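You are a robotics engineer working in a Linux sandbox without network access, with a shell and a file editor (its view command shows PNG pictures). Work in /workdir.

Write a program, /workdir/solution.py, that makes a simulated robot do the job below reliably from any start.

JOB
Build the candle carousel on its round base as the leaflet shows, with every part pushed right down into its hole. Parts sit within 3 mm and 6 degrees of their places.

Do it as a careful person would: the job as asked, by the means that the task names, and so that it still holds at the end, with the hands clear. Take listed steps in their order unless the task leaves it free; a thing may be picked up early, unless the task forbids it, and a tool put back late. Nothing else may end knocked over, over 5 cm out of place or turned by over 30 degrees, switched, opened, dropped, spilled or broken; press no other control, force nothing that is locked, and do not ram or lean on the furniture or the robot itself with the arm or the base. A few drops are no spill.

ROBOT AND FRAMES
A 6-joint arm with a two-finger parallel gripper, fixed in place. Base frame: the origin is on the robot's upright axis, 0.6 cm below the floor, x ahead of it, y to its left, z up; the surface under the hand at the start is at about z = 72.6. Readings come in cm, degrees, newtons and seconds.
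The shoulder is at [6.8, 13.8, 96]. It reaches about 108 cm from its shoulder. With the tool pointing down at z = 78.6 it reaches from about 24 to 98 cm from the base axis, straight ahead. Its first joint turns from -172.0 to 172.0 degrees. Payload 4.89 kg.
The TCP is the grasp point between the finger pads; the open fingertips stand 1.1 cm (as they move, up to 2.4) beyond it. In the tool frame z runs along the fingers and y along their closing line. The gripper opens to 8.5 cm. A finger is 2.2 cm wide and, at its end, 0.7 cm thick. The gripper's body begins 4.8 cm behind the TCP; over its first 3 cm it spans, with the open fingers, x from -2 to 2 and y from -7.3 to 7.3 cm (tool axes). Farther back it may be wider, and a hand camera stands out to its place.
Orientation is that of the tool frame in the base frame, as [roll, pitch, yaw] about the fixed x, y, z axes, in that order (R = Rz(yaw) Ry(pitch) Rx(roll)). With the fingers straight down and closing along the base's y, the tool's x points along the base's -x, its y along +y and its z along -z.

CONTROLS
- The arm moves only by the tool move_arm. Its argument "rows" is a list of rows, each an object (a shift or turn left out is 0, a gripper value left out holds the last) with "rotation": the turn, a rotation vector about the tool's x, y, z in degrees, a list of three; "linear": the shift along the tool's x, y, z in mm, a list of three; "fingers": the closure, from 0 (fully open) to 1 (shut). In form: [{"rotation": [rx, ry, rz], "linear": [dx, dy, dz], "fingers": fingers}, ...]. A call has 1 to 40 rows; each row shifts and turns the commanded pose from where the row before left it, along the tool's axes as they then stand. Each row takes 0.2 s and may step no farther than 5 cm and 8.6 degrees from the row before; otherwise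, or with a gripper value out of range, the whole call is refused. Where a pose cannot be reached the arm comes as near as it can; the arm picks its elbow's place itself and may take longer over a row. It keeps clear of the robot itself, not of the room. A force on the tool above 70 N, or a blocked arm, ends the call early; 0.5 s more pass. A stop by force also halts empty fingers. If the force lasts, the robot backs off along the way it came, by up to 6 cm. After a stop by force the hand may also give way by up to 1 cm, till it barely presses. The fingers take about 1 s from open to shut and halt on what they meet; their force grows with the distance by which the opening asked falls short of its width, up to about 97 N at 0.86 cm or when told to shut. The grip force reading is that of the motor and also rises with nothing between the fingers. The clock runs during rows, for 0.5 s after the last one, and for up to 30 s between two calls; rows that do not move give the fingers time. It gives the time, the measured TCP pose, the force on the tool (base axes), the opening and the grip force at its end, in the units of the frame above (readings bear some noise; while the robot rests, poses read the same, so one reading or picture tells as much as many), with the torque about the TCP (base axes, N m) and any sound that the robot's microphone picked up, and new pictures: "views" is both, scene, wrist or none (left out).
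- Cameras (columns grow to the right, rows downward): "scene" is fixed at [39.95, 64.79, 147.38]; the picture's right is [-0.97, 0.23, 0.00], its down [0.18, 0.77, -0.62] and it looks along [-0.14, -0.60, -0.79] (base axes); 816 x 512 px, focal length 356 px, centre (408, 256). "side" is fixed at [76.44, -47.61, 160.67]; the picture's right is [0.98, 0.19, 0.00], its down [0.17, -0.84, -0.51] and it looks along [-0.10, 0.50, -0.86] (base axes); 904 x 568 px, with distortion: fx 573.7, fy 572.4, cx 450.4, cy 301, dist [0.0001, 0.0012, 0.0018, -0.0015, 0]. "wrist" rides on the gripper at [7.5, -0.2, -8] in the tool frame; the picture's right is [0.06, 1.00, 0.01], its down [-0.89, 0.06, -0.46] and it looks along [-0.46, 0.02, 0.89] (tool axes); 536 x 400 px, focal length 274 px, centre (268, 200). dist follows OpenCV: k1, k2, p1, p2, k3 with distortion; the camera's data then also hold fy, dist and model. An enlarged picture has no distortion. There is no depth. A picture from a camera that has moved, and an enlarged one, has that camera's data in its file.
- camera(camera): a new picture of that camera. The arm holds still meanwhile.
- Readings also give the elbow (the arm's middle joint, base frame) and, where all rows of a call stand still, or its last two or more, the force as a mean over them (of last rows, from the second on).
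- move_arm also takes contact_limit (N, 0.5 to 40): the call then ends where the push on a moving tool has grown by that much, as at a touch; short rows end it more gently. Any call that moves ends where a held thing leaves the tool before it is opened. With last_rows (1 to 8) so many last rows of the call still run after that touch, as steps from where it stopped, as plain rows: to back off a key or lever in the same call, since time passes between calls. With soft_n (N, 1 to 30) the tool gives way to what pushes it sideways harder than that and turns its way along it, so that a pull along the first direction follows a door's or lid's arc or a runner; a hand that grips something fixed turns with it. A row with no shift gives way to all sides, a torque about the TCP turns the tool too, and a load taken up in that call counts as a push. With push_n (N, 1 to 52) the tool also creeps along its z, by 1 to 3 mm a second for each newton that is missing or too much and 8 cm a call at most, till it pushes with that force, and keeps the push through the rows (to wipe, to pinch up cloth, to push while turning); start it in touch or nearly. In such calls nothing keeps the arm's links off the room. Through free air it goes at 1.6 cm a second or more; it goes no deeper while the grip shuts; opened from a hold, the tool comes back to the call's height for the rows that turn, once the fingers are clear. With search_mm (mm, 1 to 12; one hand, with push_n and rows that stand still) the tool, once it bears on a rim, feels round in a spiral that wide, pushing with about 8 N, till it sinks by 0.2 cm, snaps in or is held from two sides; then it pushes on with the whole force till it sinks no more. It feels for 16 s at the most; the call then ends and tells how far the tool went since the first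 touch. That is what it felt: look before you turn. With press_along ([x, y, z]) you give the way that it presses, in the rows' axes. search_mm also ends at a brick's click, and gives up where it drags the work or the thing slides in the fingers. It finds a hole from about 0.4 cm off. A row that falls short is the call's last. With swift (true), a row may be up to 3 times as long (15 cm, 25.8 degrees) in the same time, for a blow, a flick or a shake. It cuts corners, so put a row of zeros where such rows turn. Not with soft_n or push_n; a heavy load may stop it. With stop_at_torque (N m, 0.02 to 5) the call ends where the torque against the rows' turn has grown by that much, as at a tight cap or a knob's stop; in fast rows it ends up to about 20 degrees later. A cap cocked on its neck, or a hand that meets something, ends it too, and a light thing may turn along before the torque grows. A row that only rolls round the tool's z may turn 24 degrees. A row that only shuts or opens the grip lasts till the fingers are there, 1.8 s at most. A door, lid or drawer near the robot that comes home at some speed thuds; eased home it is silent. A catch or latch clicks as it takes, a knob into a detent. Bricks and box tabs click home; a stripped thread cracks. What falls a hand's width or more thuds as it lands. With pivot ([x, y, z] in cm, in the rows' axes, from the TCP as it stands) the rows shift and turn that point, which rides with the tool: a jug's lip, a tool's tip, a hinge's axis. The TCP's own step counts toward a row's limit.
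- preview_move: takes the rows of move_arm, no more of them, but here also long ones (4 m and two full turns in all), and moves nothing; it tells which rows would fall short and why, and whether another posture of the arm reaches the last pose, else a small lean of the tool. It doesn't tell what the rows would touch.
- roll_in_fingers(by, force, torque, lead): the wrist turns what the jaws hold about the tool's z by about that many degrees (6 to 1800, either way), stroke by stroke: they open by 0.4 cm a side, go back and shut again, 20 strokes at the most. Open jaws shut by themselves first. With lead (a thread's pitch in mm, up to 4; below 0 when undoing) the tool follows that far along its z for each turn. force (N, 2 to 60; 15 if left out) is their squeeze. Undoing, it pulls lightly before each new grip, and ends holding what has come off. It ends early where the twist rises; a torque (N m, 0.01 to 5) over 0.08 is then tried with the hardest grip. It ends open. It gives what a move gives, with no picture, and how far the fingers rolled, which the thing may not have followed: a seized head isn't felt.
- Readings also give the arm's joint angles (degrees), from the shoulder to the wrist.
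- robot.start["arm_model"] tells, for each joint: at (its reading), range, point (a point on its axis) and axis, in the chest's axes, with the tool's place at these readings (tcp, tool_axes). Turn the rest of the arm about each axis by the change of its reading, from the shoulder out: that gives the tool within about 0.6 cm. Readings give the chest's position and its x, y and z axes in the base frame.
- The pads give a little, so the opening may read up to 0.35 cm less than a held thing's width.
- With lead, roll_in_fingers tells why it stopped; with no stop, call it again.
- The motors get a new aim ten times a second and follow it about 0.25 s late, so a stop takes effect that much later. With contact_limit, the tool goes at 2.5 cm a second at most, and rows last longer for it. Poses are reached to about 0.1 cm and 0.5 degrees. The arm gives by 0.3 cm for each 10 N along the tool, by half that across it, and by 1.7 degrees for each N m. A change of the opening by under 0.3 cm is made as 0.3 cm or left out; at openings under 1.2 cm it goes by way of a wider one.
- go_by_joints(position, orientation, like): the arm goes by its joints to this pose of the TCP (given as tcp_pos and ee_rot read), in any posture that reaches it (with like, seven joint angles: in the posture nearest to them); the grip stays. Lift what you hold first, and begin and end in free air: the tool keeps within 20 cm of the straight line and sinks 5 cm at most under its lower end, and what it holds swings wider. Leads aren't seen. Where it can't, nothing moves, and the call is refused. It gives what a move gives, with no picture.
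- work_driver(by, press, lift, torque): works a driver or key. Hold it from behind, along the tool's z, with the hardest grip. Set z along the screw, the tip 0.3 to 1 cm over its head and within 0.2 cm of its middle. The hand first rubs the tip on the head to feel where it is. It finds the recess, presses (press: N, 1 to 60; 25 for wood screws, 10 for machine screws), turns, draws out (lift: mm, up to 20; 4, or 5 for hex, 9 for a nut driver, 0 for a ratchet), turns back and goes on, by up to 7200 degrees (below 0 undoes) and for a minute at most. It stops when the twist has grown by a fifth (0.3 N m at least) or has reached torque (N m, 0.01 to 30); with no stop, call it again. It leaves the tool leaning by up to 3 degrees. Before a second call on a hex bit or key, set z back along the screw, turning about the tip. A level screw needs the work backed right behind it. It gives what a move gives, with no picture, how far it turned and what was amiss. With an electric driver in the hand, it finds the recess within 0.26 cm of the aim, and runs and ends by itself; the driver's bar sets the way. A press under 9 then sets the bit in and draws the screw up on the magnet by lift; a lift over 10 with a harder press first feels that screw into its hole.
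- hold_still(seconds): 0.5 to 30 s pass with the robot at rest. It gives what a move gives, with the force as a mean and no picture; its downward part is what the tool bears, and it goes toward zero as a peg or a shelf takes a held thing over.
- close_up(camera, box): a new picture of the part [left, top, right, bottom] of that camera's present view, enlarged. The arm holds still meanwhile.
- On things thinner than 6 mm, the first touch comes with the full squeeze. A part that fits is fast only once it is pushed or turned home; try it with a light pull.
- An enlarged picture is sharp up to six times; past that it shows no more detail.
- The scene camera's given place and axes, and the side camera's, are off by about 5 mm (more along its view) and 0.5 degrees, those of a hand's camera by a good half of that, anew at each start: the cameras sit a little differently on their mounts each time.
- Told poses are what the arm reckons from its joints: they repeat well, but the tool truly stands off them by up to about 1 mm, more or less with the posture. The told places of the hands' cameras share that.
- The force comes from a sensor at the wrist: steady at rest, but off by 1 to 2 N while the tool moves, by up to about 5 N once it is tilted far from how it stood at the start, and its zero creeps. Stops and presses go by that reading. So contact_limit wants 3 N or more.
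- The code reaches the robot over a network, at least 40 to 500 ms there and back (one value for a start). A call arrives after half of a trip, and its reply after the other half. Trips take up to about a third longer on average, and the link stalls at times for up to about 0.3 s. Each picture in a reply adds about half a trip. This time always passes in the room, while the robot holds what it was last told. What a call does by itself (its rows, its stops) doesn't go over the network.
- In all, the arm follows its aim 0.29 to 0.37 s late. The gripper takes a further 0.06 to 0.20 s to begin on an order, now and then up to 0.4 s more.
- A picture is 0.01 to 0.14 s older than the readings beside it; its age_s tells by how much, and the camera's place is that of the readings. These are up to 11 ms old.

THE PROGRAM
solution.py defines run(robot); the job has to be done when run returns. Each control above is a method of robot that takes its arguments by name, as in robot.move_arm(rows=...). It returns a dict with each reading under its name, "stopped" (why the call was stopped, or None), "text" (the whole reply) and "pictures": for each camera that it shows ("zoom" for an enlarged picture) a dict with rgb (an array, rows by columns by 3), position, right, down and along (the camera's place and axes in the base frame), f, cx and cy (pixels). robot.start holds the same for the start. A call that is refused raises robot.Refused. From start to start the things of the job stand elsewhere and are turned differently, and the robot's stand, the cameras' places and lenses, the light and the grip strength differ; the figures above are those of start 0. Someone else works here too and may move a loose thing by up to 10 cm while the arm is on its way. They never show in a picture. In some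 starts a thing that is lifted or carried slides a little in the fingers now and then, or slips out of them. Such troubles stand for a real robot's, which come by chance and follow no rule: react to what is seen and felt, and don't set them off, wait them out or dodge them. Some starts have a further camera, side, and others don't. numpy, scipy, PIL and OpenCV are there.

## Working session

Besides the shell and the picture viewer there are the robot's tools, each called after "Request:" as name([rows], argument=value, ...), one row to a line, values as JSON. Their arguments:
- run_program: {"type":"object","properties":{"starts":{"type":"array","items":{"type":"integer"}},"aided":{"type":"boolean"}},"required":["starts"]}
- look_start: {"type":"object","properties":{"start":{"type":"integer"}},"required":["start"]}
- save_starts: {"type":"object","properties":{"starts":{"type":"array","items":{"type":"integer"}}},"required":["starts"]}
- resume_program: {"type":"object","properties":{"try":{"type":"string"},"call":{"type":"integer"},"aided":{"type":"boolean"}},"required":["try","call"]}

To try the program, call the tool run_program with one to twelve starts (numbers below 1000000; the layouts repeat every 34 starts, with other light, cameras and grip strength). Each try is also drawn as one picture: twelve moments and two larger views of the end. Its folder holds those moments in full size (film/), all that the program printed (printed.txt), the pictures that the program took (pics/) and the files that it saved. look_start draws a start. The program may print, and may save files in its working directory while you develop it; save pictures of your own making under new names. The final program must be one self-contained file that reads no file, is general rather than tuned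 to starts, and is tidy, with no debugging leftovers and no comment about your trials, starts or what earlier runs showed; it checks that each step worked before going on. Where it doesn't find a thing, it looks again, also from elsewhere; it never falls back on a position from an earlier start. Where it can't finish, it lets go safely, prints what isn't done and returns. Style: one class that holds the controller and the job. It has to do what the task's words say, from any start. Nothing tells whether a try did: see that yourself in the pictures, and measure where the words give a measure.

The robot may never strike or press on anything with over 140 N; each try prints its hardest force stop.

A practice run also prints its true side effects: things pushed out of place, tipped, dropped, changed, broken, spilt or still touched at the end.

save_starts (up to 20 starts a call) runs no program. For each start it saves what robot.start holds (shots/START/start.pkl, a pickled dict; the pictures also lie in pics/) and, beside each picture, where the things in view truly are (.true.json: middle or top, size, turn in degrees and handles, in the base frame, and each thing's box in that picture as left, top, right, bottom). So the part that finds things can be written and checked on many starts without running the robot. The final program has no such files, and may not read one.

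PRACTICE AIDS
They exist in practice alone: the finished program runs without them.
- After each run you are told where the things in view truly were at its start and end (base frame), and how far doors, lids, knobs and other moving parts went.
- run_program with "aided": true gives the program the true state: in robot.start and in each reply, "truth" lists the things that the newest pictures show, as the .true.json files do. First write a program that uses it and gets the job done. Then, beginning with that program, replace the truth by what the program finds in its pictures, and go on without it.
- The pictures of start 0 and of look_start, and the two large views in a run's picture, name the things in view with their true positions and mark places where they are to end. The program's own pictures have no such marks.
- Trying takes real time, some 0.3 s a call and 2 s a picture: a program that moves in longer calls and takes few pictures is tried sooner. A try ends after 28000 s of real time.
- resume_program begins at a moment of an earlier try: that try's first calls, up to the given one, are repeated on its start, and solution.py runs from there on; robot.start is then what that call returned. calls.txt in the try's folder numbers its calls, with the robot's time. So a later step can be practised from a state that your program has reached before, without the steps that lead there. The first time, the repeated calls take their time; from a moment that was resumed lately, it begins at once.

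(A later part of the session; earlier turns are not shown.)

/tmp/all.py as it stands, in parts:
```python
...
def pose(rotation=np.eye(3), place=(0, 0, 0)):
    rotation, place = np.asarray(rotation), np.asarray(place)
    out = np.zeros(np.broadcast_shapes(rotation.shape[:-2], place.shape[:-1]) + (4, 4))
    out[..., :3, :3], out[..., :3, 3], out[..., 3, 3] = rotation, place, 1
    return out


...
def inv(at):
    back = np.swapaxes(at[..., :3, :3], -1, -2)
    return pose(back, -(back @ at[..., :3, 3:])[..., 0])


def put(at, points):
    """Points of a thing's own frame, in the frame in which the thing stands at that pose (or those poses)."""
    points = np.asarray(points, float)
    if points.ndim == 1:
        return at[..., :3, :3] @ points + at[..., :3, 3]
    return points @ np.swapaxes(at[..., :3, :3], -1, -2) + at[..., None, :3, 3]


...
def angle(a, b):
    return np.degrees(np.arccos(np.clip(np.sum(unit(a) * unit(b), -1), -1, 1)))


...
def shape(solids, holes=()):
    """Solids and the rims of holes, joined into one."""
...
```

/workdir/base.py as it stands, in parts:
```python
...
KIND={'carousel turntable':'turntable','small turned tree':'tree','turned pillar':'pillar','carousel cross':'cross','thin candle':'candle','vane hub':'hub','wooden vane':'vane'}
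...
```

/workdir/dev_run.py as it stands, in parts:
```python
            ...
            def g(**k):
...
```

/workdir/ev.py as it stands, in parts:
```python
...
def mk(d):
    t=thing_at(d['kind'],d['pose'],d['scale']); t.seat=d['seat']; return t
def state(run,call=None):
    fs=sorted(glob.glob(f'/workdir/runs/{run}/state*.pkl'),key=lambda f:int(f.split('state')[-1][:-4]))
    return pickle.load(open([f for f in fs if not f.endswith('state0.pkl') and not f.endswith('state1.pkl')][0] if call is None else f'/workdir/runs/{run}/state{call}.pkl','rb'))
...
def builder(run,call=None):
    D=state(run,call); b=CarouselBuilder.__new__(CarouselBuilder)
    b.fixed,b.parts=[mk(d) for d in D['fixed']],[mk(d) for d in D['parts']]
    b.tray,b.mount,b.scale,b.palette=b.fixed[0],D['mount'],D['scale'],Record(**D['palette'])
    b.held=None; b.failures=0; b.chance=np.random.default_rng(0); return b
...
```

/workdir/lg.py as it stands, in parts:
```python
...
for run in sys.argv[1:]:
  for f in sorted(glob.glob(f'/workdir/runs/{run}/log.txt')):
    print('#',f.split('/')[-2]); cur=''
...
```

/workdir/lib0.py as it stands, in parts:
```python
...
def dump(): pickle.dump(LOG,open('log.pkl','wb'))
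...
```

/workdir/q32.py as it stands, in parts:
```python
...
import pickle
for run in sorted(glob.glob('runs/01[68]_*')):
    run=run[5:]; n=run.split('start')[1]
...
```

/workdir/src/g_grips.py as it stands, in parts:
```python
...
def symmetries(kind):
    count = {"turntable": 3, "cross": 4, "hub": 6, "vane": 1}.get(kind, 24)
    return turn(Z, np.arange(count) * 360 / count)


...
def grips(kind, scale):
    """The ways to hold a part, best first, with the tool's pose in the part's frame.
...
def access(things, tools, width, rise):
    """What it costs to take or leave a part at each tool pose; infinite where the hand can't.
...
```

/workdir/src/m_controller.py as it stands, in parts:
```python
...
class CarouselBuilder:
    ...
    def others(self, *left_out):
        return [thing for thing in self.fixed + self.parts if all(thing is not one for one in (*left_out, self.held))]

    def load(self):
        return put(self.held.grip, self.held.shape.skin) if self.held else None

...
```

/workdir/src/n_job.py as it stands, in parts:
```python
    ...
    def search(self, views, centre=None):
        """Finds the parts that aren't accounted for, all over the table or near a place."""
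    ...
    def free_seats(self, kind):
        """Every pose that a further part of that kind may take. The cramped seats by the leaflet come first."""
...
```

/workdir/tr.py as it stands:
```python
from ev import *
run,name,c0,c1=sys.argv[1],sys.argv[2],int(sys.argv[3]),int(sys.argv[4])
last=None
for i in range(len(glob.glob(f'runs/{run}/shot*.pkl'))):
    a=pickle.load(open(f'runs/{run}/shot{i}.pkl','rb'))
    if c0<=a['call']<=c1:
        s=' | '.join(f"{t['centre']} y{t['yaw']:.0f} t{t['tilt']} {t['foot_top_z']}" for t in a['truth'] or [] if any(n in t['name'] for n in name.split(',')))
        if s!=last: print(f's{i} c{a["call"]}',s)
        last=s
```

Request:
run_program(starts=[24,26,15,6,28,137,140,146], aided=true)

```text
start 24: the program ran to its end; ended at 1211 s after 802 calls; force stops 0; side effects: none; picture: runs/026_start24/film.png
truly, at the start (base frame, cm): carousel turntable middle [74.3, 35.7, 82.6], turned -18.0 degrees; small turned tree middle [38.9, 23.7, 75.7], turned 79.0 degrees; small turned tree middle [43.7, 24.9, 76.6], turned 29.0 degrees; small turned tree middle [28.6, 31.2, 75.7], turned -74.0 degrees; turned pillar middle [78.5, 27.0, 80.6], turned -105.0 degrees; turned pillar middle [81.8, 32.0, 80.6], turned 67.0 degrees; turned pillar middle [82.9, 24.2, 80.6], turned 7.0 degrees; turned pillar middle [86.1, 29.2, 80.6], turned 29.0 degrees; carousel cross middle [71.1, 13.7, 73.3], turned 28.0 degrees; thin candle middle [34.6, 32.3, 76.6], turned -102.0 degrees; thin candle middle [37.4, 36.7, 76.6], turned 87.0 degrees; thin candle middle [47.3, 47.5, 76.6], turned -101.0 degrees; thin candle middle [48.3, 53.6, 76.6], turned -66.0 degrees; vane hub middle [49.6, 14.2, 74.4], turned 166.0 degrees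; wooden vane middle [16.3, 40.0, 74.0], turned -4.0 degrees; wooden vane middle [28.1, 41.9, 74.9], turned 147.0 degrees
truly, at the end (base frame, cm): carousel turntable middle [55.3, 36.3, 83.1], turned -33.0 degrees; small turned tree middle [58.3, 36.1, 77.9], turned -4.0 degrees; small turned tree middle [53.9, 39.0, 77.9], turned 29.0 degrees; small turned tree middle [53.7, 33.8, 77.9], turned 58.0 degrees; turned pillar middle [61.6, 37.6, 80.6], turned -47.0 degrees; turned pillar middle [81.8, 32.0, 80.6], turned 67.0 degrees; turned pillar middle [82.9, 24.3, 80.6], turned 5.0 degrees; turned pillar middle [54.0, 42.6, 80.6], turned 167.0 degrees; carousel cross middle [71.1, 13.7, 73.3], turned 28.0 degrees; thin candle middle [34.6, 32.3, 76.6], turned -102.0 degrees; thin candle middle [37.4, 36.7, 76.6], turned 87.0 degrees; thin candle middle [47.3, 47.5, 76.6], turned -101.0 degrees; thin candle middle [48.3, 53.6, 76.6], turned -66.0 degrees; vane hub middle [49.6, 14.2, 74.4], turned 166.0 degrees; wooden vane middle [16.3, 40.0, 74.0], turned -4.0 degrees; wooden vane middle [28.1, 41.9, 75.0], turned 147.0 degrees
no pillar can be taken
no pillar can be taken
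no pillar can be taken
no pillar can be taken
no pillar can be taken
no pillar can be taken
no pillar can be taken
Not done: 2 x pillar not put in, 1 x cross not put in, 4 x candle not put in, 1 x hub not put in, 6 x vane not put in

start 26: the program ran to its end; ended at 1165 s after 674 calls; force stops 0; side effects: none; picture: runs/026_start26/film.png
truly, at the start (base frame, cm): carousel turntable middle [87.5, 8.1, 83.0], turned 79.0 degrees; small turned tree middle [48.3, 15.4, 75.9], turned 168.0 degrees; small turned tree middle [52.6, 28.3, 75.9], turned 16.0 degrees; small turned tree middle [52.2, 3.1, 75.1], turned -148.0 degrees; turned pillar middle [87.7, -1.9, 81.0], turned 56.0 degrees; turned pillar middle [92.9, 1.4, 81.0], turned 25.0 degrees; turned pillar middle [90.6, -6.4, 81.0], turned -15.0 degrees; turned pillar middle [95.7, -3.1, 81.0], turned 177.0 degrees; carousel cross middle [73.9, -10.6, 73.5], turned -35.0 degrees; thin candle middle [47.7, 24.1, 76.9], turned -125.0 degrees; thin candle middle [53.4, 24.9, 76.9], turned -44.0 degrees; thin candle middle [65.2, 34.9, 76.9], turned -135.0 degrees; thin candle middle [70.9, 36.0, 76.9], turned -85.0 degrees; vane hub middle [61.4, -0.2, 75.0], turned -140.0 degrees; wooden vane middle [38.7, 27.6, 73.2], turned -54.0 degrees; wooden vane middle [46.9, 33.8, 75.2], turned 122.0 degrees
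truly, at the end (base frame, cm): carousel turntable middle [70.0, 16.8, 83.6], turned 62.0 degrees; small turned tree middle [72.6, 15.3, 78.2], turned 175.0 degrees; small turned tree middle [67.3, 15.2, 78.2], turned 87.0 degrees; small turned tree middle [69.8, 19.9, 78.2], turned -126.0 degrees; turned pillar middle [76.3, 15.4, 81.0], turned -16.0 degrees; turned pillar middle [71.3, 23.3, 81.0], turned 17.0 degrees; turned pillar middle [68.5, 10.4, 81.0], turned -127.0 degrees; turned pillar middle [63.6, 18.3, 81.0], turned 169.0 degrees; carousel cross middle [70.0, 16.8, 87.6], turned -12.0 degrees; thin candle middle [62.6, 12.1, 78.6], turned -45.0 degrees; thin candle middle [65.3, 24.2, 78.6], turned -113.0 degrees; thin candle middle [77.3, 21.5, 78.6], turned -59.0 degrees; thin candle middle [74.7, 9.5, 78.6], turned 50.0 degrees; vane hub middle [69.9, 16.9, 93.6], turned -120.0 degrees; wooden vane middle [72.9, 11.6, 94.3], turned -60.0 degrees; wooden vane middle [66.9, 22.1, 93.9], turned 120.0 degrees
The carousel is built.

start 15: the program ran to its end; ended at 1165 s after 687 calls; force stops 0; side effects: none; picture: runs/026_start15/film.png
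truly, at the start (base frame, cm): carousel turntable middle [81.8, 23.3, 83.1], turned 92.0 degrees; small turned tree middle [37.8, 24.7, 76.2], turned -44.0 degrees; small turned tree middle [54.3, 17.0, 76.2], turned 168.0 degrees; small turned tree middle [46.5, 16.2, 76.2], turned -150.0 degrees; turned pillar middle [84.4, 14.0, 81.2], turned 105.0 degrees; turned pillar middle [88.4, 18.3, 81.2], turned 64.0 degrees; turned pillar middle [88.1, 10.5, 81.2], turned -115.0 degrees; turned pillar middle [92.2, 14.8, 81.2], turned -4.0 degrees; carousel cross middle [71.9, 1.8, 73.8], turned 20.0 degrees; thin candle middle [42.0, 27.3, 77.1], turned -154.0 degrees; thin candle middle [45.6, 31.1, 77.1], turned 18.0 degrees; thin candle middle [54.8, 44.4, 77.1], turned 76.0 degrees; thin candle middle [59.5, 45.7, 77.1], turned 50.0 degrees; vane hub middle [53.2, 10.1, 75.3], turned 41.0 degrees; wooden vane middle [24.3, 39.9, 74.1], turned 135.0 degrees; wooden vane middle [37.4, 37.9, 75.5], turned 137.0 degrees
truly, at the end (base frame, cm): carousel turntable middle [63.3, 27.4, 83.6], turned 77.0 degrees; small turned tree middle [61.2, 25.2, 78.4], turned 17.0 degrees; small turned tree middle [66.2, 26.7, 78.4], turned 70.0 degrees; small turned tree middle [62.4, 30.3, 78.4], turned -122.0 degrees; turned pillar middle [63.1, 33.8, 81.2], turned -117.0 degrees; turned pillar middle [56.9, 27.2, 81.2], turned 35.0 degrees; turned pillar middle [69.7, 27.6, 81.2], turned -83.0 degrees; turned pillar middle [63.4, 21.0, 81.2], turned 44.0 degrees; carousel cross middle [63.3, 27.4, 87.7], turned 1.0 degrees; thin candle middle [69.0, 33.5, 78.8], turned -142.0 degrees; thin candle middle [69.4, 21.5, 78.8], turned 94.0 degrees; thin candle middle [57.4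, 21.2, 78.8], turned -35.0 degrees; thin candle middle [57.1, 33.2, 78.8], turned 27.0 degrees; vane hub middle [63.2, 27.4, 93.4], turned 82.0 degrees; wooden vane middle [57.7, 25.2, 93.9], turned -158.0 degrees; wooden vane middle [64.1, 33.3, 93.9], turned 82.0 degrees
The carousel is built.

start 6: the program ran to its end; ended at 1640 s after 911 calls; force stops 0; side effects: none; picture: runs/026_start6/film.png
truly, at the start (base frame, cm): carousel turntable middle [88.9, 1.4, 83.3], turned -70.0 degrees; small turned tree middle [59.5, -7.1, 76.3], turned 170.0 degrees; small turned tree middle [41.6, 19.1, 75.5], turned -38.0 degrees; small turned tree middle [45.1, 13.6, 75.5], turned 130.0 degrees; turned pillar middle [89.0, -8.4, 81.3], turned 151.0 degrees; turned pillar middle [94.1, -5.2, 81.3], turned -73.0 degrees; turned pillar middle [91.5, -15.6, 81.3], turned -160.0 degrees; turned pillar middle [96.8, -9.7, 81.3], turned 17.0 degrees; carousel cross middle [74.4, -17.6, 73.9], turned -8.0 degrees; thin candle middle [51.0, 13.2, 77.2], turned 44.0 degrees; thin candle middle [55.6, 18.5, 77.2], turned 52.0 degrees; thin candle middle [70.0, 24.0, 77.2], turned -78.0 degrees; thin candle middle [73.0, 29.2, 77.2], turned 17.0 degrees; vane hub middle [53.1, -1.7, 75.0], turned 114.0 degrees; wooden vane middle [44.7, 24.5, 75.6], turned 121.0 degrees; wooden vane middle [49.4, 27.4, 75.6], turned 121.0 degrees
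truly, at the end (base frame, cm): carousel turntable middle [71.8, 10.3, 83.9], turned -58.0 degrees; small turned tree middle [74.5, 8.8, 78.5], turned -101.0 degrees; small turned tree middle [71.7, 13.3, 78.5], turned -14.0 degrees; small turned tree middle [69.2, 8.7, 78.5], turned -123.0 degrees; turned pillar middle [78.1, 8.8, 81.3], turned 137.0 degrees; turned pillar middle [65.5, 11.8, 81.3], turned -32.0 degrees; turned pillar middle [73.3, 16.6, 81.3], turned -169.0 degrees; turned pillar middle [70.3, 4.0, 81.3], turned 77.0 degrees; carousel cross middle [71.8, 10.3, 87.8], turned -13.0 degrees; thin candle middle [64.4, 5.7, 79.1], turned -82.0 degrees; thin candle middle [76.2, 3.0, 79.0], turned 73.0 degrees; thin candle middle [79.0, 14.8, 79.0], turned 67.0 degrees; thin candle middle [67.2, 17.5, 79.0], turned -11.0 degrees; vane hub middle [71.7, 10.2, 93.7], turned -179.0 degrees; wooden vane middle [68.8, 5.0, 94.1], turned -119.0 degrees; wooden vane middle [68.7, 15.4, 94.2], turned 121.0 degrees
the candle doesn't find its hole
the candle doesn't find its hole
The carousel is built.

start 28: the program ran to its end; ended at 1045 s after 649 calls; force stops 0; side effects: none; picture: runs/026_start28/film.png
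truly, at the start (base frame, cm): carousel turntable middle [69.8, 16.8, 83.3], turned 135.0 degrees; small turned tree middle [33.7, 21.9, 76.6], turned 127.0 degrees; small turned tree middle [27.2, 23.3, 75.7], turned -54.0 degrees; small turned tree middle [42.7, 36.2, 76.6], turned 54.0 degrees; turned pillar middle [75.9, 10.3, 81.8], turned 27.0 degrees; turned pillar middle [80.5, 14.5, 81.8], turned -91.0 degrees; turned pillar middle [79.6, 6.2, 81.8], turned 120.0 degrees; turned pillar middle [84.2, 10.5, 81.8], turned -162.0 degrees; carousel cross middle [64.2, 1.2, 74.1], turned 116.0 degrees; thin candle middle [32.3, 27.5, 77.5], turned -75.0 degrees; thin candle middle [36.3, 31.2, 77.5], turned -160.0 degrees; thin candle middle [48.1, 41.9, 77.5], turned -30.0 degrees; thin candle middle [52.1, 45.6, 77.5], turned 113.0 degrees; vane hub middle [42.9, 8.3, 75.7], turned -67.0 degrees; wooden vane middle [24.0, 35.2, 75.8], turned 132.0 degrees; wooden vane middle [28.2, 39.1, 75.8], turned 132.0 degrees
truly, at the end (base frame, cm): carousel turntable middle [54.5, 26.0, 84.4], turned -168.0 degrees; small turned tree middle [57.5, 25.1, 78.9], turned 110.0 degrees; small turned tree middle [52.1, 23.9, 78.9], turned 130.0 degrees; small turned tree middle [53.8, 29.1, 78.9], turned 56.0 degrees; turned pillar middle [61.2, 25.7, 81.8], turned -35.0 degrees; turned pillar middle [54.8, 32.8, 81.8], turned -94.0 degrees; turned pillar middle [54.1, 19.2, 81.8], turned -33.0 degrees; turned pillar middle [47.7, 26.3, 81.8], turned -178.0 degrees; carousel cross middle [54.4, 26.0, 88.6], turned 177.0 degrees; thin candle middle [47.8, 19.9, 79.3], turned 117.0 degrees; thin candle middle [48.4, 32.6, 79.3], turned -146.0 degrees; thin candle middle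 [60.5, 19.4, 79.3], turned 140.0 degrees; thin candle middle [61.0, 32.0, 79.3], turned -3.0 degrees; vane hub middle [54.5, 26.0, 94.7], turned -47.0 degrees; wooden vane middle [52.7, 20.0, 95.3], turned -107.0 degrees; wooden vane middle [58.7, 21.5, 95.3], turned -47.0 degrees
The carousel is built.

start 137: the program ran to its end; ended at 1579 s after 886 calls; force stops 0; side effects: none; picture: runs/026_start137/film.png
truly, at the start (base frame, cm): carousel turntable middle [80.9, 5.2, 82.8], turned -173.0 degrees; small turned tree middle [48.5, 1.0, 75.7], turned -1.0 degrees; small turned tree middle [34.8, 14.4, 74.9], turned 172.0 degrees; small turned tree middle [54.2, 3.0, 75.7], turned -124.0 degrees; turned pillar middle [81.7, -4.8, 80.8], turned 71.0 degrees; turned pillar middle [86.6, -1.2, 80.8], turned 2.0 degrees; turned pillar middle [84.8, -9.1, 80.8], turned 74.0 degrees; turned pillar middle [89.8, -5.5, 80.8], turned -88.0 degrees; carousel cross middle [70.0, -13.4, 73.3], turned 94.0 degrees; thin candle middle [41.3, 16.8, 76.7], turned 119.0 degrees; thin candle middle [45.6, 19.9, 76.7], turned -46.0 degrees; thin candle middle [58.2, 29.1, 76.7], turned -177.0 degrees; thin candle middle [62.5, 32.2, 76.7], turned 168.0 degrees; vane hub middle [57.5, -3.6, 74.8], turned 110.0 degrees; wooden vane middle [34.0, 25.2, 75.0], turned 126.0 degrees; wooden vane middle [38.6, 28.5, 75.0], turned 126.0 degrees
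truly, at the end (base frame, cm): carousel turntable middle [62.7, 13.0, 83.4], turned -171.0 degrees; small turned tree middle [65.6, 11.9, 78.0], turned 74.0 degrees; small turned tree middle [60.3, 11.0, 78.0], turned -31.0 degrees; small turned tree middle [62.2, 16.1, 78.0], turned -100.0 degrees; turned pillar middle [56.2, 14.1, 80.8], turned 97.0 degrees; turned pillar middle [69.2, 11.9, 80.8], turned -26.0 degrees; turned pillar middle [61.6, 6.5, 80.8], turned -14.0 degrees; turned pillar middle [63.8, 19.5, 80.8], turned -109.0 degrees; carousel cross middle [62.8, 13.0, 87.4], turned 170.0 degrees; thin candle middle [55.9, 8.4, 78.8], turned -22.0 degrees; thin candle middle [67.7, 5.9, 78.4], turned 81.0 degrees; thin candle middle [57.7, 20.2, 78.4], turned -150.0 degrees; thin candle middle [69.9, 18.1, 78.4], turned -5.0 degrees; vane hub middle [62.8, 12.9, 93.5], turned 130.0 degrees; wooden vane middle [58.9, 17.6, 94.3], turned 130.0 degrees; wooden vane middle [68.8, 14.0, 93.9], turned 10.0 degrees
the fingers didn't get the cross
the candle isn't seen in its hole
Not done: a candle stands 4 mm proud

start 140: the program ran to its end; ended at 1146 s after 773 calls; force stops 0; side effects: none; picture: runs/026_start140/film.png
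truly, at the start (base frame, cm): carousel turntable middle [77.4, 45.6, 82.2], turned 104.0 degrees; small turned tree middle [40.0, 53.6, 75.1], turned -84.0 degrees; small turned tree middle [63.8, 61.8, 75.1], turned -51.0 degrees; small turned tree middle [39.0, 34.4, 74.2], turned 72.0 degrees; turned pillar middle [80.9, 36.3, 80.2], turned -83.0 degrees; turned pillar middle [84.7, 41.1, 80.2], turned 108.0 degrees; turned pillar middle [85.1, 32.9, 80.2], turned -164.0 degrees; turned pillar middle [88.9, 37.8, 80.2], turned 140.0 degrees; carousel cross middle [70.0, 22.7, 72.6], turned 19.0 degrees; thin candle middle [34.4, 43.8, 76.0], turned 147.0 degrees; thin candle middle [39.2, 50.2, 76.0], turned -126.0 degrees; thin candle middle [48.9, 62.5, 76.0], turned 158.0 degrees; thin candle middle [52.2, 66.7, 76.0], turned -137.0 degrees; vane hub middle [59.1, 27.7, 74.2], turned 133.0 degrees; wooden vane middle [29.6, 41.9, 72.5], turned 110.0 degrees; wooden vane middle [22.6, 58.9, 73.9], turned -17.0 degrees
truly, at the end (base frame, cm): carousel turntable middle [57.7, 48.1, 82.8], turned -158.0 degrees; small turned tree middle [60.7, 47.6, 77.3], turned 164.0 degrees; small turned tree middle [56.5, 50.9, 77.3], turned -75.0 degrees; small turned tree middle [55.7, 45.6, 77.3], turned 32.0 degrees; turned pillar middle [64.3, 48.8, 80.2], turned -53.0 degrees; turned pillar middle [84.7, 41.1, 80.2], turned 108.0 degrees; turned pillar middle [85.1, 32.9, 80.2], turned -164.0 degrees; turned pillar middle [56.9, 54.7, 80.2], turned -110.0 degrees; carousel cross middle [70.0, 22.7, 72.6], turned 19.0 degrees; thin candle middle [34.4, 43.8, 76.0], turned 147.0 degrees; thin candle middle [39.2, 50.2, 76.0], turned -126.0 degrees; thin candle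 middle [48.9, 62.5, 76.0], turned 158.0 degrees; thin candle middle [52.2, 66.7, 76.0], turned -137.0 degrees; vane hub middle [59.1, 27.7, 74.2], turned 133.0 degrees; wooden vane middle [29.6, 41.9, 72.5], turned 110.0 degrees; wooden vane middle [22.6, 58.9, 73.9], turned -17.0 degrees
no pillar can be taken
no pillar can be taken
no pillar can be taken
no pillar can be taken
no pillar can be taken
no pillar can be taken
no pillar can be taken
Not done: 2 x pillar not put in, 1 x cross not put in, 4 x candle not put in, 1 x hub not put in, 6 x vane not put in

start 146: the program ran to its end; ended at 1513 s after 779 calls; force stops 0; side effects: none; picture: runs/026_start146/film.png
truly, at the start (base frame, cm): carousel turntable middle [83.9, 23.0, 81.9], turned -4.0 degrees; small turned tree middle [40.4, 30.6, 75.0], turned 50.0 degrees; small turned tree middle [53.5, 12.3, 74.2], turned -50.0 degrees; small turned tree middle [45.1, 25.6, 75.0], turned 94.0 degrees; turned pillar middle [85.1, 13.5, 80.0], turned 116.0 degrees; turned pillar middle [89.8, 17.2, 80.0], turned -7.0 degrees; turned pillar middle [88.4, 9.4, 80.0], turned 151.0 degrees; turned pillar middle [93.0, 13.1, 80.0], turned 118.0 degrees; carousel cross middle [74.5, 4.7, 72.6], turned 72.0 degrees; thin candle middle [42.8, 33.9, 75.9], turned 163.0 degrees; thin candle middle [46.8, 36.7, 75.9], turned -175.0 degrees; thin candle middle [59.3, 46.4, 75.9], turned 101.0 degrees; thin candle middle [64.9, 48.3, 75.9], turned -128.0 degrees; vane hub middle [60.6, 13.1, 74.1], turned -99.0 degrees; wooden vane middle [37.7, 40.2, 74.3], turned 129.0 degrees; wooden vane middle [37.5, 52.9, 72.0], turned -148.0 degrees
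truly, at the end (base frame, cm): carousel turntable middle [66.3, 29.6, 82.5], turned -57.0 degrees; small turned tree middle [69.1, 23.5, 74.7], turned -33.0 degrees; small turned tree middle [65.3, 22.1, 74.6], turned 155.0 degrees; small turned tree middle [72.4, 31.8, 74.7], turned 167.0 degrees; turned pillar middle [72.6, 29.2, 80.0], turned 107.0 degrees; turned pillar middle [66.7, 36.0, 80.0], turned -22.0 degrees; turned pillar middle [63.6, 24.7, 80.4], turned 44.0 degrees; turned pillar middle [59.9, 30.0, 80.0], turned 115.0 degrees; carousel cross middle [66.5, 29.5, 86.4], turned 89.0 degrees; thin candle middle [42.9, 33.9, 75.9], turned 163.0 degrees; thin candle middle [72.8, 7.3, 72.8], turned -51.0 degrees; thin candle middle [59.3, 46.5, 75.9], turned 101.0 degrees; thin candle middle [64.9, 48.3, 75.9], turned -128.0 degrees; vane hub middle [60.6, 13.1, 74.1], turned -99.0 degrees; wooden vane middle [37.7, 40.2, 74.3], turned 129.0 degrees; wooden vane middle [37.5, 52.9, 72.0], turned -148.0 degrees
the candle doesn't find its hole
the candle doesn't find its hole
there is no way to lay the tree down
there is no way to lay the tree down
there is no way to lay the tree down
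there is no way to lay the tree down
there is no way to lay the tree down
there is no way to lay the tree down
there is no way to lay the tree down
there is no way to lay the tree down
Not done: 3 x tree not put in, 1 x pillar not put in, 1 x cross not put in, 4 x candle not put in, 1 x hub not put in, 6 x vane not put in
```

```bash
cd /workdir; python3 lg.py 026_start6 026_start137 026_start146 | grep -E "^(#|cros|cand|hub0)" | cut -c1-330 | head -40
```

```text
# 026_start6
cros0 c295 #108 t0 $1.4 d-0.37 p0.12/7 p0.06/19 p0.06/25 s0.54 #132 SORT n9 
cand0 c340 #133 t20 $0.7 d0.01 d-0.01 d-0.01 d-0.01 d0.01 d0.01 d0.00 d0.00 d-0.05 d-0.07 d-0.08 d-0.03 d-0.04 d-0.02 d-0.03 d-0.02 157 c428 TROUBLE what=the candle doesn't find its hole
cand0 c428 SLID#160[0.16, 0.02, 0.29] d-0.31 d-0.32 d-0.33 d-0.32 d-0.33 d-0.34 d-0.30 d-0.30 d-0.32 d-0.32 d-0.32 d-0.32 d-0.33 d-0.34 d-0.31 d-0.31 d-0.31 d-0.31 d-0.32 d-0.32 d-0.35 d-0.35 d-0.28 d-0.28 d-0.30 d-0.30 d-0.30 d-0.30 d-0.33 d-0.34 d-0.27 d-0.27 195 c525 TROUBLE what=the candle doesn't find its hole
cand0 c525 196 c542 laid cost=10.64 parts=20 moved=3.96
cand0 c542 #217 SORT n9 
cand0 c608 #218 t0 $0.9 d-1.35 p0.13/13 p0.13/24 p0.15/36 s0.68
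cand1 c634 #231 t0 $0.4 d-1.47 p0.02/13 s0.74
cand2 c657 #242 t0 $0.4 d-1.43 p0.06/14 s0.71
cand3 c679 #253 t12 $8.6 d-0.56 d-1.53 p-0.05/12 s0.72 #278 SORT n13 
hub0 c715 #279 t2 $0.5 d-1.60 p0.06/12 s0.70 #304 SORT n14 
# 026_start137
cros0 c298 #109 t0 $1.5 110 c305 TROUBLE what=the fingers didn't get the cross
cros0 c305 111 c354 PREVIEW text=would fall short: row 8 (row 8: the arm would meet the robot's body; short by 0.9 cm and 112 c355 PREVIEW text=would fall short: row 9 (row 9: the arm would meet the robot's body; short by 0.9 cm and 113 c356 PREVIEW text=would fall short: row 10 (row 10: the arm would meet the robot's body; shor
cros0 c374 #135 t0 $1.7 d-0.26 p0.25/17 p0.12/19 p0.12/24 p0.11/36 s0.64 #160 SORT n9 
cand0 c420 #161 t0 $0.4 d-0.60 p0.05/7 p0.05/15 s0.67
cand1 c443 #173 t0 $0.3 d-1.40 p0.11/13 s0.78
cand2 c465 #184 t0 $0.5 d-1.19 p0.06/12 p0.06/15 s0.73
cand3 c489 #196 t10 $0.7 SLID#201[-0.98, 0.04, 0.23] d-0.39 d-0.69 p0.82/13 p0.81/23 p0.79/35 s0.06 210 c515 TROUBLE what=the candle isn't seen in its hole
cand3 c515 low:pillar0.30 low:pillar0.37 low:pillar0.30 low:cross0.12 low:candle0.20 #231 SORT n13 pi0.16 pi0.14 cr0.21 ca0.67 pi0.22 pi0.22
hub0 c581 #232 t0 $0.0 p0.16/4 p0.06/27 p0.06/38 low:pillar0.18 low:pillar0.33 #252 SORT n13 ca0.67
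hub0 c612 #253 t18 $1.3 p0.64/21 p0.60/36 p0.56/48 #272 SORT n13 ca0.59
hub0 c638 #273 t19 $1.3 p0.55/20 p0.50/36 p0.47/38 p0.43/48 #293 SORT n13 ca0.46
hub0 c665 #294 t0 $0.4 d-1.75 p-0.03/12 s0.75 #319 SORT n14 ca0.44
# 026_start146
cros0 c298 #109 t0 $1.3 d-0.29 p0.31/19 p0.20/21 p0.17/25 p0.12/37 p0.12/39 s0.62 #135 SORT n9 
cand0 c347 #136 t20 $0.7 d-0.10 d-0.11 d-0.09 d-0.09 d-0.11 d-0.13 d-0.08 d-0.09 d-0.09 d-0.10 d-0.10 d-0.10 d-0.10 d-0.10 d-0.10 d-0.17 d-0.17 d-0.17 d-0.17 d-0.18 d-0.18 d-0.14 d-0.15 d-0.13 d-0.13 d-0.12 d-0.13 d-0.17 d-0.17 d-0.13 d-0.13 175 c452 TROUBLE what=the candle doesn't find its hole
cand0 c452 SLID#176[-1.31, 0.0, -0.04] SLID#179[1.29, -0.02, 0.09] d-0.00 d-0.00 d-0.00 d0.02 d0.02 d0.01 d-0.01 d0.01 d0.02 d0.02 d-0.02 d0.06 d0.04 d-0.00 d0.01 d0.03 198 c542 TROUBLE what=the candle doesn't find its hole
cand0 c542 199 c559 laid cost=10.64 parts=20 moved=3.59
cand0 c559 #220 SORT n8 
cros0 c625 #221 t0 $0.5 d0.07 d0.08 d0.07 d0.06 d0.08 d0.06 d0.07 d0.06 d0.05 d0.06 d-1.73 p2.41/2 p0.68/24 p0.68/25 p0.69/38 p0.67/50 s0.28 low:tree0.06 low:tree0.07 low:tree0.08 low:pillar0.18 low:cross0.19 #260 SORT n5 cr0.62 parts=19
```

```bash
cd /workdir && sed -n '/^133 /,/^141 /p' runs/026_start6/log.txt | cut -c1-170; sed -n '/^136 /,/^143 /p' runs/026_start146/log.txt | cut -c1-170;  sed -n '/^196 /,/^203 /p' runs/026_start137/log.txt | cut -c1-170; python3 ev.py 026_start6 136 137 026_start146 139 140 026_start137 199 201
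```

```text
133 c344 before support=0.64 move=[0.04 0.03 0.00] tilt=19.51 cost=0.65 skew=0.00 grip=[-1.89 -0.00 6.29] axis=[0.34 -0.00 -0.94]
134 c347 shut error=[-0.01 -0.03 -0.03] gap=-0.04 force=[0.14 1.72 0.57] squeeze=55.90
135 c349 grip slid=False support=[0.47 0.50] move=[-0.06 0.02 0.00] free=0.35 turn=[-0.06 -2.05 -0.08]
136 c352 grip slid=False support=[0.53 0.53] move=[0.14 -0.01 -0.00] free=0.16 turn=[-0.30 3.74 0.08]
137 c354 holder support=0.68 samples=64 move=[0.01 -0.02 0.00] turn=[0.00 0.00 -0.08]
138 c354 grip slid=False support=[0.48 0.49] move=[0.08 -0.01 -0.00] free=0.13 turn=[0.13 2.68 -0.06]
139 c359 down nudge=[0.00 0.00 0.00] off=[-0.03 -0.06 0.01] force=[-0.04 -0.79 0.87]
140 c363 down nudge=[0.00 0.00 -0.00] off=[0.06 -0.03 -0.01] force=[0.36 0.70 0.50]
141 c368 down nudge=[-0.08 -0.09 0.00] off=[-0.09 -0.06 -0.01] force=[0.88 0.63 0.19]
136 c351 before support=0.64 move=[-0.04 0.03 0.00] tilt=19.60 cost=0.65 skew=0.00 grip=[-1.87 0.00 6.23] axis=[0.34 -0.00 -0.94]
137 c354 shut error=[-0.00 -0.05 -0.07] gap=-0.03 force=[0.24 0.30 0.16] squeeze=56.70
138 c356 grip slid=False support=[0.68 0.70] move=[0.02 -0.07 -0.00] free=0.22 turn=[-0.25 -0.05 -0.06]
139 c359 grip slid=False support=[0.57 0.60] move=[0.00 -0.06 -0.00] free=0.31 turn=[0.29 0.15 0.16]
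140 c361 holder support=0.61 samples=69 move=[-0.01 -0.01 0.04] turn=[0.00 0.00 -0.02]
141 c361 grip slid=False support=[0.53 0.53] move=[0.07 -0.02 -0.00] free=0.12 turn=[0.42 3.23 0.04]
142 c366 down nudge=[0.00 0.00 0.00] off=[-0.07 0.03 -0.10] force=[0.53 -0.06 0.48]
143 c367 down nudge=[0.00 0.00 0.00] off=[-0.00 -0.05 -0.11] force=[-0.07 0.14 0.58] firm=True
196 c493 before support=0.77 move=[0.02 0.04 0.00] tilt=10.02 cost=0.70 skew=0.00 grip=[-0.98 0.00 6.65] axis=[0.17 -0.00 -0.98]
197 c496 shut error=[0.00 0.04 0.03] gap=-0.04 force=[-0.07 0.95 0.75] squeeze=75.00
198 c498 grip slid=False support=[0.55 0.55] move=[-0.03 0.14 0.00] free=0.37 turn=[0.36 0.13 -0.31]
199 c501 grip slid=False support=[0.55 0.60] move=[0.03 -0.04 0.00] free=0.46 turn=[-0.12 -0.03 -0.16]
200 c503 holder support=0.61 samples=106 move=[0.05 -0.01 0.09] turn=[0.00 0.00 0.26]
201 c503 grip slid=True support=[0.50 0.60] move=[-0.98 0.04 0.23] free=0.23 turn=[0.41 13.88 -0.60]
202 c507 down nudge=[0.00 0.00 0.00] off=[0.02 0.00 -0.39] force=[-0.09 0.57 -2.66]
203 c508 down nudge=[0.00 0.00 0.00] off=[0.09 0.02 -0.69] force=[-0.29 0.47 -0.16] firm=True
```

View /workdir/v/a.png

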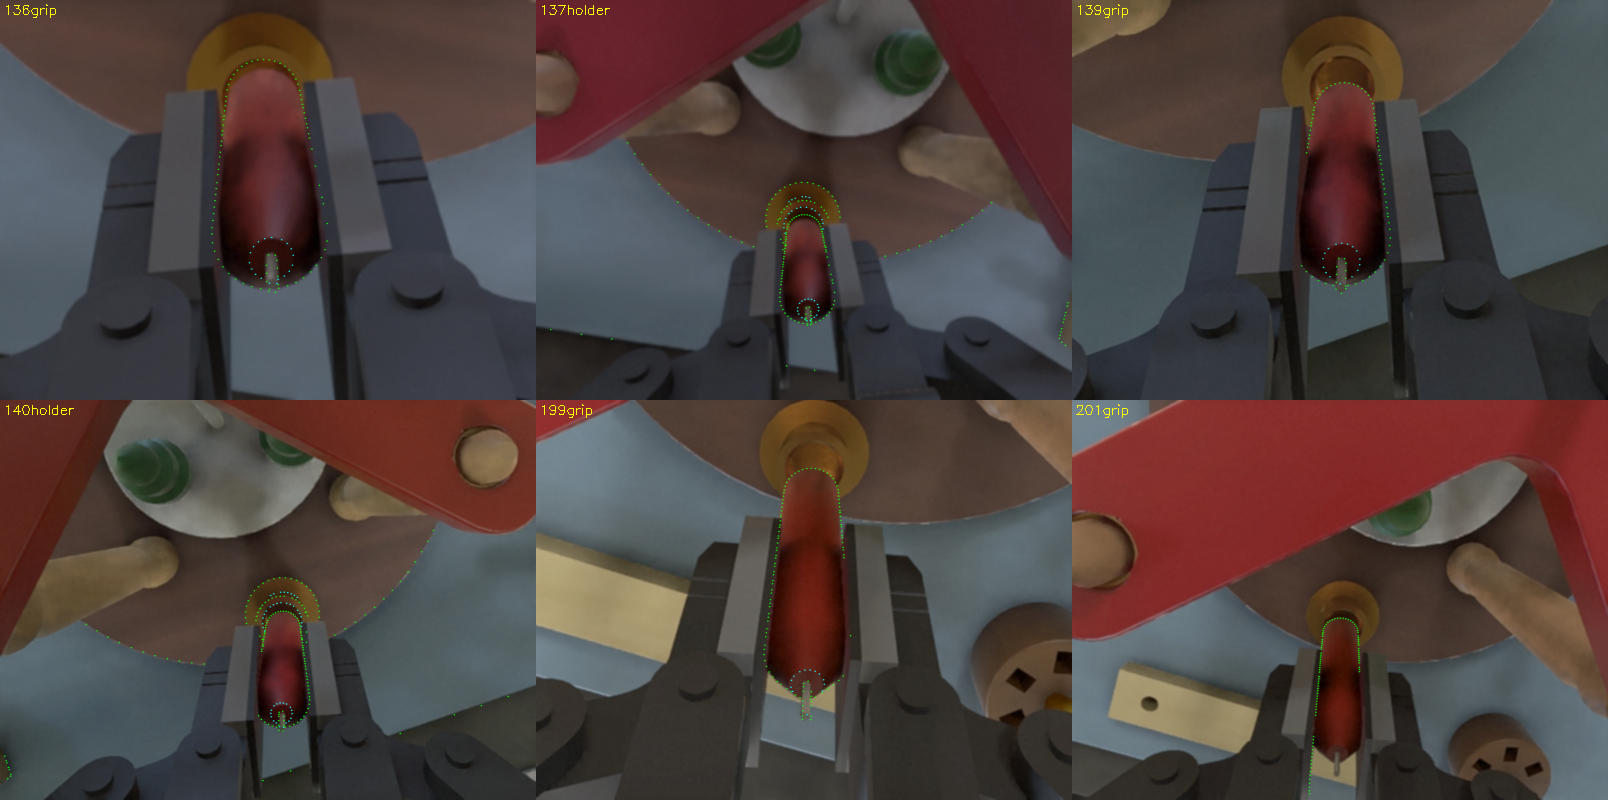

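```bash
cd /workdir && cat > q33.py <<'E'
from ev import *
import re,collections
NAME={v:k for k,v in KIND.items()}
seqs=[]
for run in sorted(glob.glob('runs/01[68]_*')+glob.glob('runs/026_*')):
    run=run[5:]; cur=None
    for l in open(f'runs/{run}/log.txt'):
        w=l.split()
        if len(w)<3 or not w[0].isdigit(): continue
        if w[2]=='before': cur=dict(run=run,before=int(w[0]),grips=[],first=None,skew=float(re.search(r'skew=(\S+)',l).group(1))); seqs.append(cur)
        elif cur and w[2]=='grip' and cur['first'] is None: cur['grips'].append(int(w[0]))
        elif cur and w[2]=='down' and cur['first'] is None: cur['first']=float(re.search(r'off=\[\S+ \S+ (\S+)\]',l).group(1))
        elif w[2]=='TROUBLE': cur=None
R=collections.defaultdict(list)
for s in seqs:
    if not s['grips'] or s['skew']: continue
    out=[];est=[]
    for n in s['grips']:
        e=pickle.load(open(f"runs/{s['run']}/ev{n}.pkl",'rb')); a=pickle.load(open(f"runs/{s['run']}/shot{e['shot']}.pkl",'rb')); th=mk(e['things'][0]); s['kind']=th.kind
        c=put(th.pose,th.shape.middle); T=[t for t in a['truth'] or [] if t['name']==NAME[th.kind] and np.linalg.norm(t['centre']-c)<2.5]
        est.append((inv(a['tool'])@th.pose)[:3,3])
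        if T: out.append(put(inv(a['tool']),np.array(T[0]['centre'])))
    if len(out)>1:
        d=np.linalg.norm(np.array(out)-out[0],axis=1).max(); de=np.linalg.norm(est[-1]-est[0]); s['true']=d
        R[s['kind']].append((d,de))
        if d>0.17 or de>0.25: print(s['run'],s['grips'],s['kind'],'true',(out[-1]-out[0]).round(2),'est tip',(est[-1]-est[0]).round(2),s['first'])
for k,v in R.items(): print(k,len(v),np.percentile(v,[50,90],axis=0).T.round(2).tolist())
pickle.dump(seqs,open('/tmp/seqs.pkl','wb'))
E
OMP_NUM_THREADS=1 python3 q33.py
```

```text
016_start2 [106, 107, 109] candle true [-0.07 -0.09  0.17] est tip [ 0.08 -0.03  0.08] -0.77
016_start2 [148, 149, 150, 152] hub true [-0.02  0.12 -0.57] est tip [-0.01  0.06 -0.51] -1.71
016_start22 [34, 35, 37] tree true [-0.13  0.01  0.04] est tip [-0.15  0.04 -0.07] -0.5
016_start22 [75, 76, 78] pillar true [0.06 0.03 0.17] est tip [0.05 0.   0.04] -1.19
016_start22 [177, 178, 179, 181] vane true [-0.02  0.02  0.25] est tip [ 0.13  0.03 -0.03] 0.1
016_start28 [55, 56, 58] pillar true [-0.08  0.01  0.24] est tip [ 0.01 -0.05  0.03] -1.16
016_start28 [75, 76, 78] pillar true [ 0.09  0.18 -0.02] est tip [ 0.04 -0.06  0.02] -1.33
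016_start28 [129, 130, 132] candle true [ 0.09 -0.14  0.02] est tip [-0.02  0.   -0.01] -1.23
016_start28 [181, 182, 184] vane true [ 0.08  0.06 -0.09] est tip [ 0.02 -0.01  0.  ] -1.34
016_start31 [3, 4, 6] turntable true [-0.04 -0.17 -0.02] est tip [-0.01 -0.06 -0.01] -1.27
016_start31 [88, 89, 91] pillar true [-0.05 -0.14 -0.08] est tip [0.   0.03 0.  ] -1.26
018_start15 [25, 26, 28] tree true [-0.11  0.14 -0.03] est tip [-0.01 -0.01 -0.01] -0.66
018_start15 [133, 134, 136] tree true [ 0.06  0.01 -0.05] est tip [ 0.03 -0.09  0.  ] -0.13
018_start17 [185, 186, 188] candle true [ 0.14 -0.02 -0.03] est tip [0.21 0.06 0.13] -1.0
018_start26 [61, 62, 64] pillar true [0.05 0.09 0.03] est tip [0.05 0.03 0.04] -1.2
026_start137 [3, 4, 5, 7] turntable true [-0.57 -0.01  0.89] est tip [-0.59 -0.04  0.9 ] -1.22
026_start137 [198, 199, 201] candle true [ 0.04 -0.06  0.05] est tip [ 0.32 -0.06 -0.31] -0.39
026_start137 [345, 346, 348] vane true [-0.04 -0.03  0.2 ] est tip [ 0.07  0.02 -0.07] -1.25
026_start140 [23, 24, 26] turntable true [-0.18 -0.13 -0.01] est tip [-0.02 -0.02 -0.02] -1.34
026_start140 [90, 91, 93] pillar true [-0.07 -0.11 -0.02] est tip [-0.05  0.05 -0.03] -1.23
026_start146 [138, 139, 141] candle true [0.   0.05 0.04] est tip [ 0.33 -0.14  0.15] -0.1
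026_start26 [90, 91, 93] pillar true [ 0.16  0.11 -0.01] est tip [0.02 0.   0.  ] -1.23
026_start26 [141, 142, 144] candle true [-0.11  0.09  0.01] est tip [0.28 0.01 0.15] -1.46
026_start26 [163, 164, 166] candle true [-0.21 -0.14  0.09] est tip [ 0.03 -0.   -0.04] -1.46
026_start28 [269, 270, 272] vane true [ 0.16 -0.1   0.13] est tip [ 0.06 -0.02 -0.07] -0.06
026_start6 [16, 17, 19] tree true [-0.01 -0.09  0.11] est tip [-0.01  0.01  0.  ] -0.66
026_start6 [135, 136, 138] candle true [-0.08  0.08 -0.  ] est tip [ 0.7  -0.    0.33] 0.01
026_start6 [220, 221, 223] candle true [ 0.09 -0.14 -0.05] est tip [-0.01  0.01 -0.01] -1.35
turntable 23 [[0.09, 0.17], [0.05, 0.08]]
tree 69 [[0.09, 0.15], [0.04, 0.07]]
pillar 73 [[0.1, 0.16], [0.04, 0.08]]
cross 20 [[0.1, 0.12], [0.04, 0.07]]
candle 58 [[0.11, 0.15], [0.05, 0.15]]
hub 13 [[0.1, 0.14], [0.03, 0.05]]
vane 26 [[0.11, 0.22], [0.04, 0.09]]
```

```bash
cd /workdir && python3 tr.py 026_start146 cross,turntable 340 720 | cut -c1-160 | head -20; sed -n '/^109 /,/^110 /p' runs/026_start137/log.txt | cut -c1-150; python3 tr.py 026_start137 cross 290 330 | head -3; cat > q34.py <<'E'
from ev import *
for run in ('026_start24','026_start140'):
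    calls=sorted(int(f.split('state')[-1][:-4]) for f in glob.glob(f'runs/{run}/state*.pkl'))
    b=builder(run,calls[7]); P=[p for p in b.parts if p.kind=='pillar']
    print(calls[:9],[(put(inv(b.tray.pose),p.pose[:3,3]).round(1),round(angle(p.pose[:3,2],Z)),p.seat is not None) for p in P], (inv(b.tray.pose)@b.fixed[2].pose)[:3,3])
    G=b.free_seats('pillar'); g=grips('pillar',b.scale)[0]
    print(len(G.poses),np.isfinite(access(b.others(),G.poses@g.tool,g.width,G.rise)).sum())
    for p in P:
        if p.seat is None: print(np.isfinite(access(b.others(p),p.pose@symmetries('pillar')@g.tool,g.width,3)).sum())
E
OMP_NUM_THREADS=1 python3 q34.py
```

```text
s84 c341 [66.0, 29.6, 82.5] y-53 t0 [73.0, 91.9] | [66.1, 29.7, 86.3] y84 t0 [85.9, 86.8]
s88 c356 [66.0, 29.6, 82.5] y-53 t0 [73.0, 91.9] | [66.0, 29.7, 86.3] y84 t0 [85.9, 86.8]
s91 c407 [66.0, 29.7, 82.5] y-53 t0 [73.0, 91.9] | [66.0, 29.7, 86.3] y84 t0 [85.9, 86.8]
s92 c455 [66.0, 29.7, 82.5] y-53 t0 [73.0, 91.9] | [66.1, 29.7, 86.3] y84 t0 [85.9, 86.8]
s95 c503 [66.3, 29.3, 82.5] y-54 t3 [72.8, 92.2] | [66.5, 29.1, 86.4] y85 t0 [85.9, 86.9]
s96 c550 [66.2, 29.3, 82.5] y-54 t2 [72.8, 92.2] | [66.3, 29.1, 86.4] y86 t0 [85.9, 86.9]
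s123 c634 [66.2, 28.5, 82.5] y-54 t8 [72.3, 92.8] | [66.3, 27.6, 89.3] y86 t2 [88.6, 90.1]
s124 c637 [66.0, 29.7, 82.4] y-59 t0 [73.0, 91.9] | [66.0, 29.6, 94.7] y84 t0 [94.1, 95.2]
s125 c639 [66.0, 29.7, 82.4] y-59 t0 [73.0, 91.9] | [67.9, 27.3, 93.2] y83 t1 [92.6, 93.8]
s127 c682 [66.0, 29.7, 82.4] y-59 t0 [73.0, 91.9] | [67.9, 27.3, 93.2] y83 t1 [92.6, 93.9]
s129 c714 [66.2, 29.8, 82.5] y-53 t1 [72.9, 92.0] | [66.3, 29.9, 86.9] y83 t6 [85.3, 88.5]
109 c302 before support=0.71 move=[-0.02 0.00 0.00] tilt=0.22 cost=1.49 skew=0.00 grip=[0.00 -0.00 2.21] axis=[-0.00 -0.00 -1.00]
110 c305 TROUBLE what=the fingers didn't get the cross
s75 c292 [70.0, -13.4, 73.3] y94 t0 [72.8, 73.7]
s79 c308 [66.6, -8.9, 73.3] y94 t0 [72.8, 73.7]
[1, 77, 143, 177, 200, 226, 264, 290, 313] [(array([ 10.8, -24.6,   0.3]), 0, False), (array([ 10.8, -29.7,   0.3]), 0, False), (array([ 4.5, -4.6,  0.3]), 0, True), (array([ 10.8, -24.6,   0.3]), 0, False)] [23.085  5.389 -0.87 ]
72 36
0
8
0
[1, 77, 143, 178, 201, 227, 263, 285, 308] [(array([ 11.3, -25.5,   0.3]), 0, False), (array([ 11.3, -30.9,   0.3]), 0, False), (array([ 4.7, -4.7,  0.3]), 0, True), (array([ 11.3, -25.5,   0.3]), 0, False)] [23.483 -4.026 -0.87 ]
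72 35
0
6
0
```

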